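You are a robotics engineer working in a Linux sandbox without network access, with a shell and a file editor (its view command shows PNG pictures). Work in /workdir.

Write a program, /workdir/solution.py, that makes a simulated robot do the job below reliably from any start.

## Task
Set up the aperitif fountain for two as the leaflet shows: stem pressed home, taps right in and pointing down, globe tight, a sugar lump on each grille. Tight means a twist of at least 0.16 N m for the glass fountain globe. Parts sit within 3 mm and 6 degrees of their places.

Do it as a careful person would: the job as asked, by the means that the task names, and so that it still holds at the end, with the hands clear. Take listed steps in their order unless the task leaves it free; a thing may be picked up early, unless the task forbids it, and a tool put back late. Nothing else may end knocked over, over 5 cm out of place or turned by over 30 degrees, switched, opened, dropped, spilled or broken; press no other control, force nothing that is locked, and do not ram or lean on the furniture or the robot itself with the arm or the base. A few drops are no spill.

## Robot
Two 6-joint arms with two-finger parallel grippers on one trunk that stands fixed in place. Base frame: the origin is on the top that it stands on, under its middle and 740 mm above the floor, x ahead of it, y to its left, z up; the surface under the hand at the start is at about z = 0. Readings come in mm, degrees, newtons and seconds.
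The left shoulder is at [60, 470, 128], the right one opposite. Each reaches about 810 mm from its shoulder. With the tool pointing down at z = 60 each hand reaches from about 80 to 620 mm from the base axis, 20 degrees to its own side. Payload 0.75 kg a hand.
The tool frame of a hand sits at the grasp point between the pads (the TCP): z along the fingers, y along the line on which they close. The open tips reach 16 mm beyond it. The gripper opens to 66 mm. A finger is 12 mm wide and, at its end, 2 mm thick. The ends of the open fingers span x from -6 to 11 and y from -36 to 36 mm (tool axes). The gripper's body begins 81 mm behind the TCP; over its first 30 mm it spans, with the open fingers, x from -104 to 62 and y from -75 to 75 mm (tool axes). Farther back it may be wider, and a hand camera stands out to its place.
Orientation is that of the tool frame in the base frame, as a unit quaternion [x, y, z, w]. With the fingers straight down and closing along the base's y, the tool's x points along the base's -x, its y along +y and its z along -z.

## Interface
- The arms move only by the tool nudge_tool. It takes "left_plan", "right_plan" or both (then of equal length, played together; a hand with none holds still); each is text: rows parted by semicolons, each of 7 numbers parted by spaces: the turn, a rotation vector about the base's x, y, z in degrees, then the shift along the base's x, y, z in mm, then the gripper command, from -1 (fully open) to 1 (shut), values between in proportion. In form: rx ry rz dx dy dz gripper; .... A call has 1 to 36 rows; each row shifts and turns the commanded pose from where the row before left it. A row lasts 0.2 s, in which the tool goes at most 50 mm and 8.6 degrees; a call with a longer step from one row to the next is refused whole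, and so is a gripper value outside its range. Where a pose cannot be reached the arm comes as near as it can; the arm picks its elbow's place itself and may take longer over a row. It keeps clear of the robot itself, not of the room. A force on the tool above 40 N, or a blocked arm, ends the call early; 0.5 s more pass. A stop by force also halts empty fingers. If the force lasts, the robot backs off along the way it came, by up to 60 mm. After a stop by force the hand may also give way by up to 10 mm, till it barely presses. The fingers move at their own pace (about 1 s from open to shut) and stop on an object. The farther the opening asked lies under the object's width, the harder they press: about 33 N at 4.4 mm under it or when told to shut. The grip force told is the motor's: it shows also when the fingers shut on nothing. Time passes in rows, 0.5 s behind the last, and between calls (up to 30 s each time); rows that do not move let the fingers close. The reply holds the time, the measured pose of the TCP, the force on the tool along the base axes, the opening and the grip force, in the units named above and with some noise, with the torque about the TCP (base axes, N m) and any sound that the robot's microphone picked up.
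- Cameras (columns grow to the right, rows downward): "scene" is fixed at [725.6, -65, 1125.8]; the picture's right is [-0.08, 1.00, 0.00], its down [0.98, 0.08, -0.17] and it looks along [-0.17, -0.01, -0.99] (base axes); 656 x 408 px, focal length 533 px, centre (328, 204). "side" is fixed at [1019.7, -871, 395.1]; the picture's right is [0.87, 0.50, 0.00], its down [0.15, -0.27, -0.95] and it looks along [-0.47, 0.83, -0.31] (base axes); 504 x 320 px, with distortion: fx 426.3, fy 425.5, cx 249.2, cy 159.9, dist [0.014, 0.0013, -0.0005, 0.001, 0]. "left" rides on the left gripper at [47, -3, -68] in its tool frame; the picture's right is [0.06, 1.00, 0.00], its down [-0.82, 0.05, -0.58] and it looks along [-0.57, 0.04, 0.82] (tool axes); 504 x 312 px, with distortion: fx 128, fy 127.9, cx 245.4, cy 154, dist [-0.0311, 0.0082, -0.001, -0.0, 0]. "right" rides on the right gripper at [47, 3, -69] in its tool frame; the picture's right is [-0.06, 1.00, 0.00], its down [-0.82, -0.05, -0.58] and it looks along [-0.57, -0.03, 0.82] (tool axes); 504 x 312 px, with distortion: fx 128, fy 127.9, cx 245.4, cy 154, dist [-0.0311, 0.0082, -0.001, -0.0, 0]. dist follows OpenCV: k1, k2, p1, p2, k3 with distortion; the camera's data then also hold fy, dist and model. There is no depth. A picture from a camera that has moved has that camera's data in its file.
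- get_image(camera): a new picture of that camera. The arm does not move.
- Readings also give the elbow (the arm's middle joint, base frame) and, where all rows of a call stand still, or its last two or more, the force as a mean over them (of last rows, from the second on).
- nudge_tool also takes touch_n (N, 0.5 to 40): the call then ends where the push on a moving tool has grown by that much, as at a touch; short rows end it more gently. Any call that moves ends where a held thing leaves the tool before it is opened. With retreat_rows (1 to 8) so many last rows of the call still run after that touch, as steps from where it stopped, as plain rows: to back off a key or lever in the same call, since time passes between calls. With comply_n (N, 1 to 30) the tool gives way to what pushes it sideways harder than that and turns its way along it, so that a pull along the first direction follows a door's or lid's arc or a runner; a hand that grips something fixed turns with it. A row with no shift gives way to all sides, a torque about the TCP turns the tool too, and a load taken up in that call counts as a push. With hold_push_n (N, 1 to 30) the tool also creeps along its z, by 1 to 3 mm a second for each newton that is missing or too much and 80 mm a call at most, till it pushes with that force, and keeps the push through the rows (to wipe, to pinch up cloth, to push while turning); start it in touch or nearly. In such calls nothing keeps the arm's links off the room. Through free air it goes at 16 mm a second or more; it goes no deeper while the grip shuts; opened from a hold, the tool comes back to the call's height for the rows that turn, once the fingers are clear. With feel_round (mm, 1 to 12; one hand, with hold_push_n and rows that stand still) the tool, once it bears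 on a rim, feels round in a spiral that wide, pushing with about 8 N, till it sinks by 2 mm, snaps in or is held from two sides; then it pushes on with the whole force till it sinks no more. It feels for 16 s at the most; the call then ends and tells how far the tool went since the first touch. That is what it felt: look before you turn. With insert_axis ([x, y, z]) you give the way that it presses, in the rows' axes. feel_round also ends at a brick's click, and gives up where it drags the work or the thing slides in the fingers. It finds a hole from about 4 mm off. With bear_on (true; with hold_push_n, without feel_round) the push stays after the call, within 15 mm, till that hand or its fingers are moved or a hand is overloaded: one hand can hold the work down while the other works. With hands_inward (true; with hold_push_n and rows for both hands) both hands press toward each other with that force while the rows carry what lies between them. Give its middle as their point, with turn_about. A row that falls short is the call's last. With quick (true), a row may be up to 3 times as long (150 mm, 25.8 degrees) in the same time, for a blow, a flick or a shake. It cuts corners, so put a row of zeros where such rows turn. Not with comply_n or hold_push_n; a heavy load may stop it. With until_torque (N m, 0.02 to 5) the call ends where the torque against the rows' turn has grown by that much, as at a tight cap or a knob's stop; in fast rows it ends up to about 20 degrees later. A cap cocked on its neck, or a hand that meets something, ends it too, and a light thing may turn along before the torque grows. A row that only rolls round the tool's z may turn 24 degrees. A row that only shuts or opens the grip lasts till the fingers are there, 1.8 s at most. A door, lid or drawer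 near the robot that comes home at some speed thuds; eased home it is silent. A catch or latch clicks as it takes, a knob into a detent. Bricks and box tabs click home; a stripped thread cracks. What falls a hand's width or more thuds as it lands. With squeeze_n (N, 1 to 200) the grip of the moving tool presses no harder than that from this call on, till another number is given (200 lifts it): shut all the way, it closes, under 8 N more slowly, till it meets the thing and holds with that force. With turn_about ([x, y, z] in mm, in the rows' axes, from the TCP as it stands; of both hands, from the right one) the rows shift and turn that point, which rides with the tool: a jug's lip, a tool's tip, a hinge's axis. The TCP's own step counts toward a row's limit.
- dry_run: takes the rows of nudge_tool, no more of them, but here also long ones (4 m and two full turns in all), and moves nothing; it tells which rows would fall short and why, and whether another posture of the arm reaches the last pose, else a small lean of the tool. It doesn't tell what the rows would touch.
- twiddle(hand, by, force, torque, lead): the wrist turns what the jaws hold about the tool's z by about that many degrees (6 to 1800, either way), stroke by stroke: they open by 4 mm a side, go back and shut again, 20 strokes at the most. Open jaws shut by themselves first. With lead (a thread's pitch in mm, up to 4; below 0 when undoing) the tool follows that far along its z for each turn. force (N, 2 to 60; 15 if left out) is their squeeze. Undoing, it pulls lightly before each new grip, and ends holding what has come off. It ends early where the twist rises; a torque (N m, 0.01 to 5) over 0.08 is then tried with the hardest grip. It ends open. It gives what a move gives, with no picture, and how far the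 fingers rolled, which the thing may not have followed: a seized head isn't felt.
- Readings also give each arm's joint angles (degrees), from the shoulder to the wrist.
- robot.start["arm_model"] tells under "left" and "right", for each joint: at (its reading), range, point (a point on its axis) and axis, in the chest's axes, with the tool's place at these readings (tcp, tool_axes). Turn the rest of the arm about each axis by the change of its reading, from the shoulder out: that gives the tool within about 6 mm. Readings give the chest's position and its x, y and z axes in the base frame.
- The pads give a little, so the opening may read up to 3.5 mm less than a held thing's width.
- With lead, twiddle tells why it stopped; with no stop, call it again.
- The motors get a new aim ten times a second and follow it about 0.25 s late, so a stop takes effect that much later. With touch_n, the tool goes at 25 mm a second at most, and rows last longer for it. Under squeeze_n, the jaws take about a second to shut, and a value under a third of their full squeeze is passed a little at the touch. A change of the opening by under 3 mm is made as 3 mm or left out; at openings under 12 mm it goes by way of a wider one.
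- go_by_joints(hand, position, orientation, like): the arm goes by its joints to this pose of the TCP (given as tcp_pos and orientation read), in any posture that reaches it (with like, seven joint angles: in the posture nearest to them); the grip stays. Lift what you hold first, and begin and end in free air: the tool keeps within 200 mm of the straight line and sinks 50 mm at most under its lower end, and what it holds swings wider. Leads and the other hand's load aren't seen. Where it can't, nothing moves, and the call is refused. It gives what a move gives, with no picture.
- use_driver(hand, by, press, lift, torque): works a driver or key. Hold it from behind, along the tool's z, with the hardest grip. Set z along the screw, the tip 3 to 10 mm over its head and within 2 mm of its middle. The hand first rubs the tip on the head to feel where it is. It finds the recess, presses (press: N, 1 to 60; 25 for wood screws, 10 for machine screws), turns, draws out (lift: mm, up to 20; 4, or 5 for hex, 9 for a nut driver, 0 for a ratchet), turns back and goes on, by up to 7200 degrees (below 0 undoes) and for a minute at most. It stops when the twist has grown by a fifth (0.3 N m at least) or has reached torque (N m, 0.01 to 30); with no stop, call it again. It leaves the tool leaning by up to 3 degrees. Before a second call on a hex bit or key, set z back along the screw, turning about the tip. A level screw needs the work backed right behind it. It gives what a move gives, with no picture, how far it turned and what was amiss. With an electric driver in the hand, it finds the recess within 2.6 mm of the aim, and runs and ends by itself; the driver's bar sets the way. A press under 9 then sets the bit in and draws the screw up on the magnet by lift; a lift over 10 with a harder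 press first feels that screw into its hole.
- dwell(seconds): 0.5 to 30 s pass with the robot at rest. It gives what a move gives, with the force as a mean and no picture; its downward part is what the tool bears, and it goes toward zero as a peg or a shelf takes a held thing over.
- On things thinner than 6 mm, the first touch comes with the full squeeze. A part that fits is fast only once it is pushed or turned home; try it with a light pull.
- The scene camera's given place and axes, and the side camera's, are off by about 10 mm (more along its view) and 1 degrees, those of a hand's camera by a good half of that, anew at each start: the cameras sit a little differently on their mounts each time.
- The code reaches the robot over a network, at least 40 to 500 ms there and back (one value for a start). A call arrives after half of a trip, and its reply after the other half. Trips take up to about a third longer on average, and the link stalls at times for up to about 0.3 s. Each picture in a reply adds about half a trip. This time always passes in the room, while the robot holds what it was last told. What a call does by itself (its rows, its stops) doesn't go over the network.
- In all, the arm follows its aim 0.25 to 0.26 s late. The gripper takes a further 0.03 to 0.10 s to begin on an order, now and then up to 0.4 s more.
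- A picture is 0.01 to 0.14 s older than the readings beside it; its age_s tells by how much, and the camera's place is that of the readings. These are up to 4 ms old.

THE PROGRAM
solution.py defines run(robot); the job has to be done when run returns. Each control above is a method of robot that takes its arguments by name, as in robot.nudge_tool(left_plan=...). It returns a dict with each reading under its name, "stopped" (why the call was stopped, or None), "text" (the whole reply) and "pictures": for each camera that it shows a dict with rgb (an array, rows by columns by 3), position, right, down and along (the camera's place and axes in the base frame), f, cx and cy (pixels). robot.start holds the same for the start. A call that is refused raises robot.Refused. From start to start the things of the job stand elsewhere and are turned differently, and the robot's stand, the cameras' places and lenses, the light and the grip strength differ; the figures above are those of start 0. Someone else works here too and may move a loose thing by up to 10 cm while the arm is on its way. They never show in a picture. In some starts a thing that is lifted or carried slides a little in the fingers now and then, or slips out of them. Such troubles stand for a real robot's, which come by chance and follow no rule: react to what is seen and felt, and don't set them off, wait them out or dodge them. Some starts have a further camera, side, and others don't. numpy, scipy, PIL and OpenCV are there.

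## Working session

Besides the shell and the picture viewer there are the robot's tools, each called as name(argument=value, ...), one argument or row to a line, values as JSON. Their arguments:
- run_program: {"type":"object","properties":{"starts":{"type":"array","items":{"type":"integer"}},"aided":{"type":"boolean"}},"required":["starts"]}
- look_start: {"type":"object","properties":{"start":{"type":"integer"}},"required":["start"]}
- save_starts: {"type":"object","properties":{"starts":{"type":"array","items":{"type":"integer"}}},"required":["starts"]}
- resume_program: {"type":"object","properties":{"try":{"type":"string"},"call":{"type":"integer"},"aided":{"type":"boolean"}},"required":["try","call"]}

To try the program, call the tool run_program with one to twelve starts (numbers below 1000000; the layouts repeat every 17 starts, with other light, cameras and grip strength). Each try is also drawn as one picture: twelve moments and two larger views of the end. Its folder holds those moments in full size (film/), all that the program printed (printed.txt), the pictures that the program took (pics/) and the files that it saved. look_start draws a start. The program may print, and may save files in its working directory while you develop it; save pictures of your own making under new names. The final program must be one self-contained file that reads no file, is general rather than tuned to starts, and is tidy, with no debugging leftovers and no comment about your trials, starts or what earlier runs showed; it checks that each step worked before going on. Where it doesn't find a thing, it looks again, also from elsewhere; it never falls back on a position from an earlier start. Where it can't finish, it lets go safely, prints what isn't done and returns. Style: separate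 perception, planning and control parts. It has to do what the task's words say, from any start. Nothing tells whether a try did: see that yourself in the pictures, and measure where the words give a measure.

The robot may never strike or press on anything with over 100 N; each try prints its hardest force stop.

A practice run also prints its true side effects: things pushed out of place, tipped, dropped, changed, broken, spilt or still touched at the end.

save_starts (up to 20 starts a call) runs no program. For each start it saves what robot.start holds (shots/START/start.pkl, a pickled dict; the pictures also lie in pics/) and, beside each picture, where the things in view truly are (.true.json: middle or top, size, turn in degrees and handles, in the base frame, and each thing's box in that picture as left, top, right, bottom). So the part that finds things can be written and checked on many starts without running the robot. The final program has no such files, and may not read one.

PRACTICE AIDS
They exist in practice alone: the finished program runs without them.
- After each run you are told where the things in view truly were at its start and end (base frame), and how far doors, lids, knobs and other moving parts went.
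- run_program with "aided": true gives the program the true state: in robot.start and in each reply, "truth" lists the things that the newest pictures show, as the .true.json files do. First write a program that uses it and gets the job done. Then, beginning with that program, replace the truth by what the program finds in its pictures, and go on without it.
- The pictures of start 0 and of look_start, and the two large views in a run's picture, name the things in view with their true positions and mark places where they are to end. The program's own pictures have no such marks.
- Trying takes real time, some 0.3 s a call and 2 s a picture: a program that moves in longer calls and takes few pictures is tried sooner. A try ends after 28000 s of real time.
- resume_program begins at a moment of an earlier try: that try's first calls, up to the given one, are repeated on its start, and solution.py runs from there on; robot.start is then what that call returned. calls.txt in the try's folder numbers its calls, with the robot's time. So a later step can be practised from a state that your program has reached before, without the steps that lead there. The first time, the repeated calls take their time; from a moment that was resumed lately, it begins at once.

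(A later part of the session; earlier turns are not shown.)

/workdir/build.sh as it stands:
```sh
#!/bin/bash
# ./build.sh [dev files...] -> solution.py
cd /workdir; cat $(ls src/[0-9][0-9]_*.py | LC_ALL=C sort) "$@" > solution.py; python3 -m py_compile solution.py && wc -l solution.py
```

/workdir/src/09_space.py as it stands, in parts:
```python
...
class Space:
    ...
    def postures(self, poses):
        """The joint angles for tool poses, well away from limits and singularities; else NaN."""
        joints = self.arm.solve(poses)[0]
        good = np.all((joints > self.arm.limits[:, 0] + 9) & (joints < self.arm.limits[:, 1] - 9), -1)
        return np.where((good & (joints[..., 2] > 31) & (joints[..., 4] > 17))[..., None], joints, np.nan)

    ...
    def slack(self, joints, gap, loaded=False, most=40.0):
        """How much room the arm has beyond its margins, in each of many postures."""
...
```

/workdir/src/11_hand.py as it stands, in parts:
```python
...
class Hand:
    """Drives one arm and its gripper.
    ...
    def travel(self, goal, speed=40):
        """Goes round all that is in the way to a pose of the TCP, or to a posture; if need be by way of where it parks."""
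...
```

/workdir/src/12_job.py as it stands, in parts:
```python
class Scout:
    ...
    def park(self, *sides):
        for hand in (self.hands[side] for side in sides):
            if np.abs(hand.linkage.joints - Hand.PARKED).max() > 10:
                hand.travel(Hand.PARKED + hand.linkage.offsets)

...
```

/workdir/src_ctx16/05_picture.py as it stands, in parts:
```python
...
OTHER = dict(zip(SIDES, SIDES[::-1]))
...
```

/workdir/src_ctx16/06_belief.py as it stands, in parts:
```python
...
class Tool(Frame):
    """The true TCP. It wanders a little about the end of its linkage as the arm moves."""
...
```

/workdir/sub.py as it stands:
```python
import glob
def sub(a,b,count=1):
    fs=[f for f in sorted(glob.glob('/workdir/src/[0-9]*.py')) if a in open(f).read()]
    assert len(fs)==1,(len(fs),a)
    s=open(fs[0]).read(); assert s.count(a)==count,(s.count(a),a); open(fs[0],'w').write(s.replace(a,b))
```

```bash
cd /workdir && cat src/09_space.py; cat mock.py | head -80
```

```text
# ======================================================================================
# Planning
# ======================================================================================

class Space:
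    """Where one arm is free to go, as the room is believed to be now. Joint angles are the true ones."""

    def __init__(self, room, side, ignored=(), alone=False):
        self.side, self.tool = side, room.tools[side]
        self.arm = copy.copy(self.tool.parent.arm)
        self.arm.shoulder = apply(self.tool.parent.stand, self.arm.shoulder)
        self.joints = self.tool.parent.joints + self.tool.parent.offsets
        self.load, self.weight = np.zeros((0, 5)), 0
        self.obstacles, self.failed_grips = room.clutter + room.suspect, room.failed_grips
        for body in room.bodies:
            if body.parent is self.tool:
                self.load = np.column_stack([apply(body.local, body.kind.balls[:, :3]), body.kind.balls[:, 3:]])
                self.weight = FITS[body.kind].weight
            elif body not in ignored and body.known:
                self.obstacles.append((body.shape, body.pose()))
        if not alone:
            self.obstacles.append(room.arm_as_balls(OTHER[side], gripper_balls(room.tools[OTHER[side]].gap)))

    def postures(self, poses):
        """The joint angles for tool poses, well away from limits and singularities; else NaN."""
        joints = self.arm.solve(poses)[0]
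        good = np.all((joints > self.arm.limits[:, 0] + 9) & (joints < self.arm.limits[:, 1] - 9), -1)
        return np.where((good & (joints[..., 2] > 31) & (joints[..., 4] > 17))[..., None], joints, np.nan)

    @staticmethod
    def strain(joints):
        """A cost that grows toward a stretched elbow, a straight wrist and the ends of the rolls."""
        def under(value, comfortable, span):
            return np.square(np.maximum(comfortable - value, 0) / span)

        rolls = under(-np.abs(joints[..., 3]), -110, 50) + under(-np.abs(joints[..., 5]), -140, 30)
        return np.nan_to_num(under(joints[..., 2], 58, 20) + under(joints[..., 4], 38, 16) + rolls, nan=np.inf)

    def slack(self, joints, gap, loaded=False, most=40.0):
        """How much room the arm has beyond its margins, in each of many postures."""
        flat = np.reshape(joints, (-1, 6))
        result, reached = np.full(len(flat), -np.inf), np.flatnonzero(~np.isnan(flat[:, 0]))
        at_tool = np.vstack([gripper_balls(gap), self.load]) if loaded else gripper_balls(gap)
        for chunk in np.array_split(reached, 1 + len(reached) // 400) if len(reached) else ():
            centres, radii, margins = arm_balls(self.arm, flat[chunk], at_tool)
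            keep_off = np.broadcast_to(radii + margins, centres.shape[:-1])
            off_its_base = norm((centres - self.arm.shoulder)[..., :2]) - np.where(np.arange(len(radii))[::-1] < len(at_tool), 90, -np.inf)
            free = np.minimum(np.minimum(centres[..., 2], off_its_base) - keep_off, most)
            for shape, pose in self.obstacles:
                near = norm(centres - apply(pose, shape.middle)) - shape.radius - keep_off < free
                if near.any():
                    room = shape.clearance(apply(inverse(pose), centres[near])) - keep_off[near]
                    free[near] = np.minimum(free[near], room)
            result[chunk] = free.min(1)
        return result.reshape(np.shape(joints)[:-1])

    def swept(self, poses):
        """The room that the arm takes up in some tool poses, as an obstacle."""
        joints = self.postures(poses)
        centres, radii, margins = arm_balls(self.arm, joints[~np.isnan(joints[:, 0])], gripper_balls(Tool.OPEN))
        return Balls(centres.reshape(-1, 3), np.tile(radii + margins, len(centres))), np.eye(4)

    def _passable(self, starts, ends, gap, wanted):
        """Whether straight joint moves keep clear; wanted gives the slack needed for each TCP pose."""
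        count = int(np.clip(np.abs(ends - starts).max() / 2.5, 4, 45))
        path = starts + np.linspace(0, 1, count + 1)[1:, None, None] * (ends - starts)
        return np.all(self.slack(path, gap, True, 25) >= wanted(self.arm.tcp(path)), 0)

    def route(self, stations, gap):
        """Postures, straight between which the arm and its load get from station to station; None if there are none."""
        legs = [None if np.isnan(ends).any() else self._leg(np.array(ends), gap) for ends in itertools.pairwise(stations)]
        return sum(legs, []) if all(legs) else None

    def _leg(self, ends, gap):
        """A way between two postures: with room to spare if that can be, and without swaying a load, which might then slip."""
        tools, slacks, random = self.arm.tcp(ends), self.slack(ends, gap, True) - 2, np.random.default_rng(0)
        ups = tools[:, 2, :3]
        for most_sway, (comfort, growth) in itertools.product((16, 180) if self.weight else (180,), ((22, 0.25), (9, 0.1))):
            def wanted(tcp):
                sway = (angle_between(tcp[..., None, 2, :3], ups).sum(-1) - angle_between(*ups)) / 2
                near_an_end = (slacks + growth * norm(place(tcp)[..., None, :] - place(tools))).min(-1)
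                return np.where(sway > most_sway, np.inf, np.minimum(comfort, near_an_end))

            if self._passable(ends[:1], ends[1:], gap, wanted)[0]:
                return [ends[1]]
            for spread in (0.4, 1, 1.6):
                shares = random.uniform(0, 1, (60, 1))
                strays = spread * random.normal([0, -14, 0, 0, 0, 0], [12, 12, 16, 18, 16, 18], (60, 6))
                poses = self.arm.tcp(ends[0] + shares * (ends[1] - ends[0]) + strays)
                if most_sway < 180:
                    up = np.einsum("nij,nj->ni", poses[:, :3, :3], ups[0] + shares * (ups[1] - ups[0]))
                    wrists = place(poses) - self.arm.tool * poses[:, :3, 2]
                    poses = turn_about(wrists, unit(np.cross(up, Z)), angle_between(up, Z)) @ poses
                vias = self.postures(poses)
                vias = vias[self.slack(vias, gap, True) > comfort]
                if not len(vias):
                    continue
                cost = norm((vias[:, None] - ends) * [2, 2, 1.5, 1, 1, 0.7])
                leaving, arriving = (np.flatnonzero(self._passable(end[None], vias, gap, wanted)) for end in ends)
                pairs = sorted(itertools.product(leaving, arriving),
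                               key=lambda p: cost[p[0], 0] + cost[p[1], 1] + 1.5 * norm(vias[p[0]] - vias[p[1]]))
                for a, b in pairs[:12]:
                    if a == b or self._passable(vias[[a]], vias[[b]], gap, wanted)[0]:
                        return [vias[a], vias[b], ends[1]]
        return None

    def views(self, point, reach, keep_off):
        """Postures in which the hand's camera sees a point from that far, and the directions it looks in."""
        tilts = [(0, 0)] + list(itertools.product((18, 34, 50, 66, 80), range(0, 360, 30)))
        turns = np.array([turn(Z, bearing) @ turn(Y, 180 - tilt) @ turn(Z, roll)
                          for tilt, bearing in tilts for roll in range(0, 360, 30)])
        aim = unit([-0.22, 0, 1])
        joints = self.postures(shift(point) @ turns @ shift(-EYE - reach * aim))
        good = self.slack(joints, Tool.OPEN, True) > keep_off
        return joints[good], turns[good, :3, :3] @ aim


def plan_view(room, side, point, reach, earlier=(), keep_off=12, but=None, wishes=None):
    """The best posture to see a point from, and its line of sight: unlike earlier ones, or else like one of some wishes."""
    space = Space(room, side)
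    blockers = [(shape, inverse(at)) for shape, at in room.blockers(side, but)]
    around_it = point + 14 * np.vstack([np.eye(3), -np.eye(3), np.zeros((2, 3))])
    best = (np.inf, None, None)
    for more in range(0, 150, 30):
        if more / 25 > best[0]:
            break
        joints, sights = space.views(point, reach + more, keep_off)
        costs = space.strain(joints) + norm(joints - space.joints) / 200 + more / 25
        if wishes is None:
            costs += angle_between(sights, -Z) / (45 if len(earlier) else 25)
        else:
            costs += np.square(angle_between(sights[:, None], wishes).min(1) / 11)
        if but is not None and but.shape.glassy:
            costs += 2 * (angle_between(sights, -Z) > 58)
        for line in earlier:
            costs += 6 * np.square(sights @ unit(line)) ** 2
        for i in np.argsort(costs)[:30]:
            if costs[i] < best[0]:
                eye, near = point - sights[i] * (reach + more), around_it - sights[i] * 24
                hidden = np.any([shape.hides(apply(at, eye), apply(at, near)) for shape, at in blockers], 0)
                best = min(best, (costs[i] + 6 * hidden.mean(), joints[i], sights[i]), key=lambda view: view[0])
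    return best[1:]
# python3 mock.py "[layouts]" : whole control flow with ideal arms and blind trust in the belief
import sys; ARGS=sys.argv[1]; src=open('/workdir/pr.py').read(); exec(src[:src.index("if __name__")])
def say(*a): pass
checkpoint=say; R.n=0; R.truth=None
class Pic:
    def __init__(s,room,camera):
        s.camera=camera; s.pose=room.cameras[camera].pose(); s.matches={b:.8 for b in room.bodies}
        for b in room.bodies: b.match=.8
    def shows(s,b): return True
def send(h,commands,**k):
    w=W[0]; w.calls+=1; part=h.room.held_by(h.side)
    for c in commands:
        old=h.linkage.joints; down,up=h.leads(c); q=np.clip(old,c-up,c-down); h.command=np.array(c)
        h.tool.read(q,h.arm.tcp(q),h.tool.gap)
        if part and part.kind is not PLINTH:
            seat=min((x for x in w.seats if x.kind is part.kind),key=lambda x:norm(x.offset(part)))
            home=norm(seat.offset(part))<20 and seat.height(part)<FITS[part.kind].thread-.3
            if home or (apply(part.pose(),part.shape.hull)[:,2].min()<h.room.ground(part.middle())-.5 and h.arm.tcp(q)[2,3]<h.arm.tcp(old)[2,3]):
                h.heard='snap'*(part.kind is STEM and bool(home)); h.tool.read(old,h.arm.tcp(old),h.tool.gap)
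    h.reply=dict(h.reply,text='',**{h.side+'_ft_torque':[0,0,.1+.3*(w.turns>20)]})
    return False
def set_jaws(h,opening,squeeze=200):
    w=W[0]; h.opening=opening; gap=opening or (w.width if w.turns<0 else 55); w.turns+=w.turns>=0
    h.tool.read(h.linkage.joints,h.arm.tcp(h.linkage.joints),gap)
Hand.send=send; Hand.set_jaws=set_jaws; Hand.command_directly=lambda h,q:None
Scout.look=lambda w,camera,bodies=None:Pic(w.room,camera)
polish=lambda kind,pose,views,spread=None:(pose,.8,1-distance(pose,W[0].keypose)[1]/999)
def locate(w,part): part.inspected=True
Scout.locate=locate
def wrapf(cls,name,fn):
    f=getattr(cls,name)
    def g(*a,**k): fn(*a,**k); return f(*a,**k)
    setattr(cls,name,g)
wrapf(Worker,'grasp',lambda w,p,t:(setattr(w,'width',t.width-1),w.out.append('%s:%s%.1f%s'%(nm(p.kind)[:3],t.side[0],t.cost,'D'*t.detour))))
wrapf(Worker,'screw',lambda w,*a:setattr(w,'turns',0))
wrapf(Job,'gauge_spin',lambda w,key,seat:(setattr(w,'keypose',key.pose()),w.out.append('gauge')))
_view=Scout.view
def view(w,side,point,reach,*a,wishes=None,**k):
    line=_view(w,side,point,reach,*a,wishes=wishes,**k)
    if wishes is not None: w.out.append('%s%.0f/%.0f/%.0f'%(side[0],angle_between(line,wishes).min(),angle_between(line,-Z),norm(point-place(w.room.cameras[side].pose()))))
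    return line
Scout.view=view
W=[None]
Trouble.__init__=lambda t,m:print('  at',[f.name for f in traceback.extract_stack()[1:-1]],[h.linkage.joints.round() for h in W[0].hands.values()])
for s in eval(ARGS):
    w=W[0]=make(s,1); w.calls=0; w.turns=-1; w.out=[]; t=time.time()
    for h in w.hands.values(): h.command=h.linkage.joints
    w.MOST_STEPS=26
    try: w.run()
    except Exception: traceback.print_exc()
    print(s,' '.join(w.out),w.calls,'%.0fs'%(time.time()-t),flush=True)
```

```bash
cd /workdir && rm -rf src_ctx17 && cp -r src src_ctx17 && cat > /tmp/e1.py <<'EOF'
from sub import sub
sub('''    def park(self, *sides):
        for hand in (self.hands[side] for side in sides):
            if np.abs(hand.linkage.joints - Hand.PARKED).max() > 10:
                hand.travel(Hand.PARKED + hand.linkage.offsets)
''','''    def park(self, *sides):
        """Parks some arms. If one gets stuck, the other makes room for it, unless it holds something."""
        for hand, other in ((self.hands[side], self.hands[OTHER[side]]) for side in sides):
            try:
                hand.park()
            except Trouble:
                if not other.opening:
                    raise
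                other.park()
                hand.park()
''')
sub('''    def settle(self, goal, tolerance''','''    def park(self):
        if np.abs(self.linkage.joints - self.PARKED).max() > 10:
            self.travel(self.PARKED + self.linkage.offsets)

    def settle(self, goal, tolerance''')
sub('''        """Parks the other arm if a hand would come near it, as it goes through some turns and backs off."""''','''        """Parks the other arm if a hand would draw near to it, as it goes through some turns and backs off."""''')
sub('''        if space.slack(space.postures(poses), Tool.OPEN).min() < 8:
            self.park(OTHER[hand.side])
''','''        now, *later = space.slack(space.postures(poses), Tool.OPEN).flat
        if min(later) <= min(now, 8):
            self.park(OTHER[hand.side])
''')
sub('''        elif part:
            self.park(OTHER[hand.side])
            seat = min(''','''        elif part:
            with contextlib.suppress(Trouble):
                self.park(OTHER[hand.side])
            seat = min(''')
EOF
python3 /tmp/e1.py && ./build.sh exp/common.py && export OMP_NUM_THREADS=1 && (timeout 500 python3 mock.py "[4,0]" > /tmp/m1.txt 2>&1 & timeout 500 python3 mock.py "[12,3]" > /tmp/m2.txt 2>&1; wait; cat /tmp/m1.txt /tmp/m2.txt)
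```

```text
3028 solution.py
The fountain is set up.
4 pli:r0.1 ste:l0.6 gla:l0.0 gla:r0.0 gri:r0.6 gri:l0.6 lum:r1.6 lum:l2.2 tap:r0.1 tap:l0.4 key:r1.2 gauge r4/30/91 r4/45/91 key:l2.4 gauge l3/36/91 l4/45/91 gauge l3/36/91 l4/45/91 gauge r4/30/91 r4/45/91 glo:r0.1 gauge l3/36/91 l4/45/91 gauge r4/30/91 r4/45/91 451 54s
The fountain is set up.
0 pli:r0.2 ste:l2.0D ste:l3.3 gla:r0.0 gla:l0.0 gri:l0.6 gri:r0.6 lum:r2.6 lum:l6.0 tap:r0.3 tap:l0.5 key:l1.1 gauge l7/36/91 l8/45/91 key:r2.0 gauge r4/36/91 r2/46/91 gauge l7/36/91 l8/45/91 gauge r4/36/91 r2/46/91 glo:r0.0 gauge l7/36/91 l8/45/91 gauge r4/36/91 r8/45/91 470 51s
The fountain is set up.
12 pli:r0.2 ste:l1.9D ste:l1.8 gla:l0.0 gla:r0.0 gri:l0.6 gri:r0.6 lum:l2.2 lum:r3.9D lum:r2.5 tap:r0.8 tap:l3.6D tap:r3.5 key:r0.5 gauge r4/36/90 r4/46/90 key:l1.2 gauge l4/30/91 l7/45/91 gauge l4/30/91 l7/45/91 gauge r4/36/90 r4/46/90 glo:r0.0 gauge l4/30/91 l7/45/91 gauge r4/36/90 r7/45/91 493 49s
The fountain is set up.
3 pli:l0.1 ste:l1.8 gla:l0.0 gla:r0.0 gri:r0.1 gri:l0.6 lum:r1.6 lum:l2.8 tap:r0.2 tap:l0.7 key:r1.5 gauge l4/29/91 l3/45/91 key:l1.7 gauge l4/30/91 l2/45/91 gauge l4/30/91 l2/45/91 gauge l4/29/91 l3/45/91 glo:r0.0 gauge l4/36/91 l2/45/91 gauge l12/36/91 l17/36/91 472 43s
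```

```bash
cd /workdir && cat exp/resume.txt 2>/dev/null; echo; df -h /workdir | tail -1; du -sh runs
```

```text
/workdir/runs/034_start8/ck/0942_next.pkl

/dev/vda        252G   14G   68G  17% /
12G	runs
```

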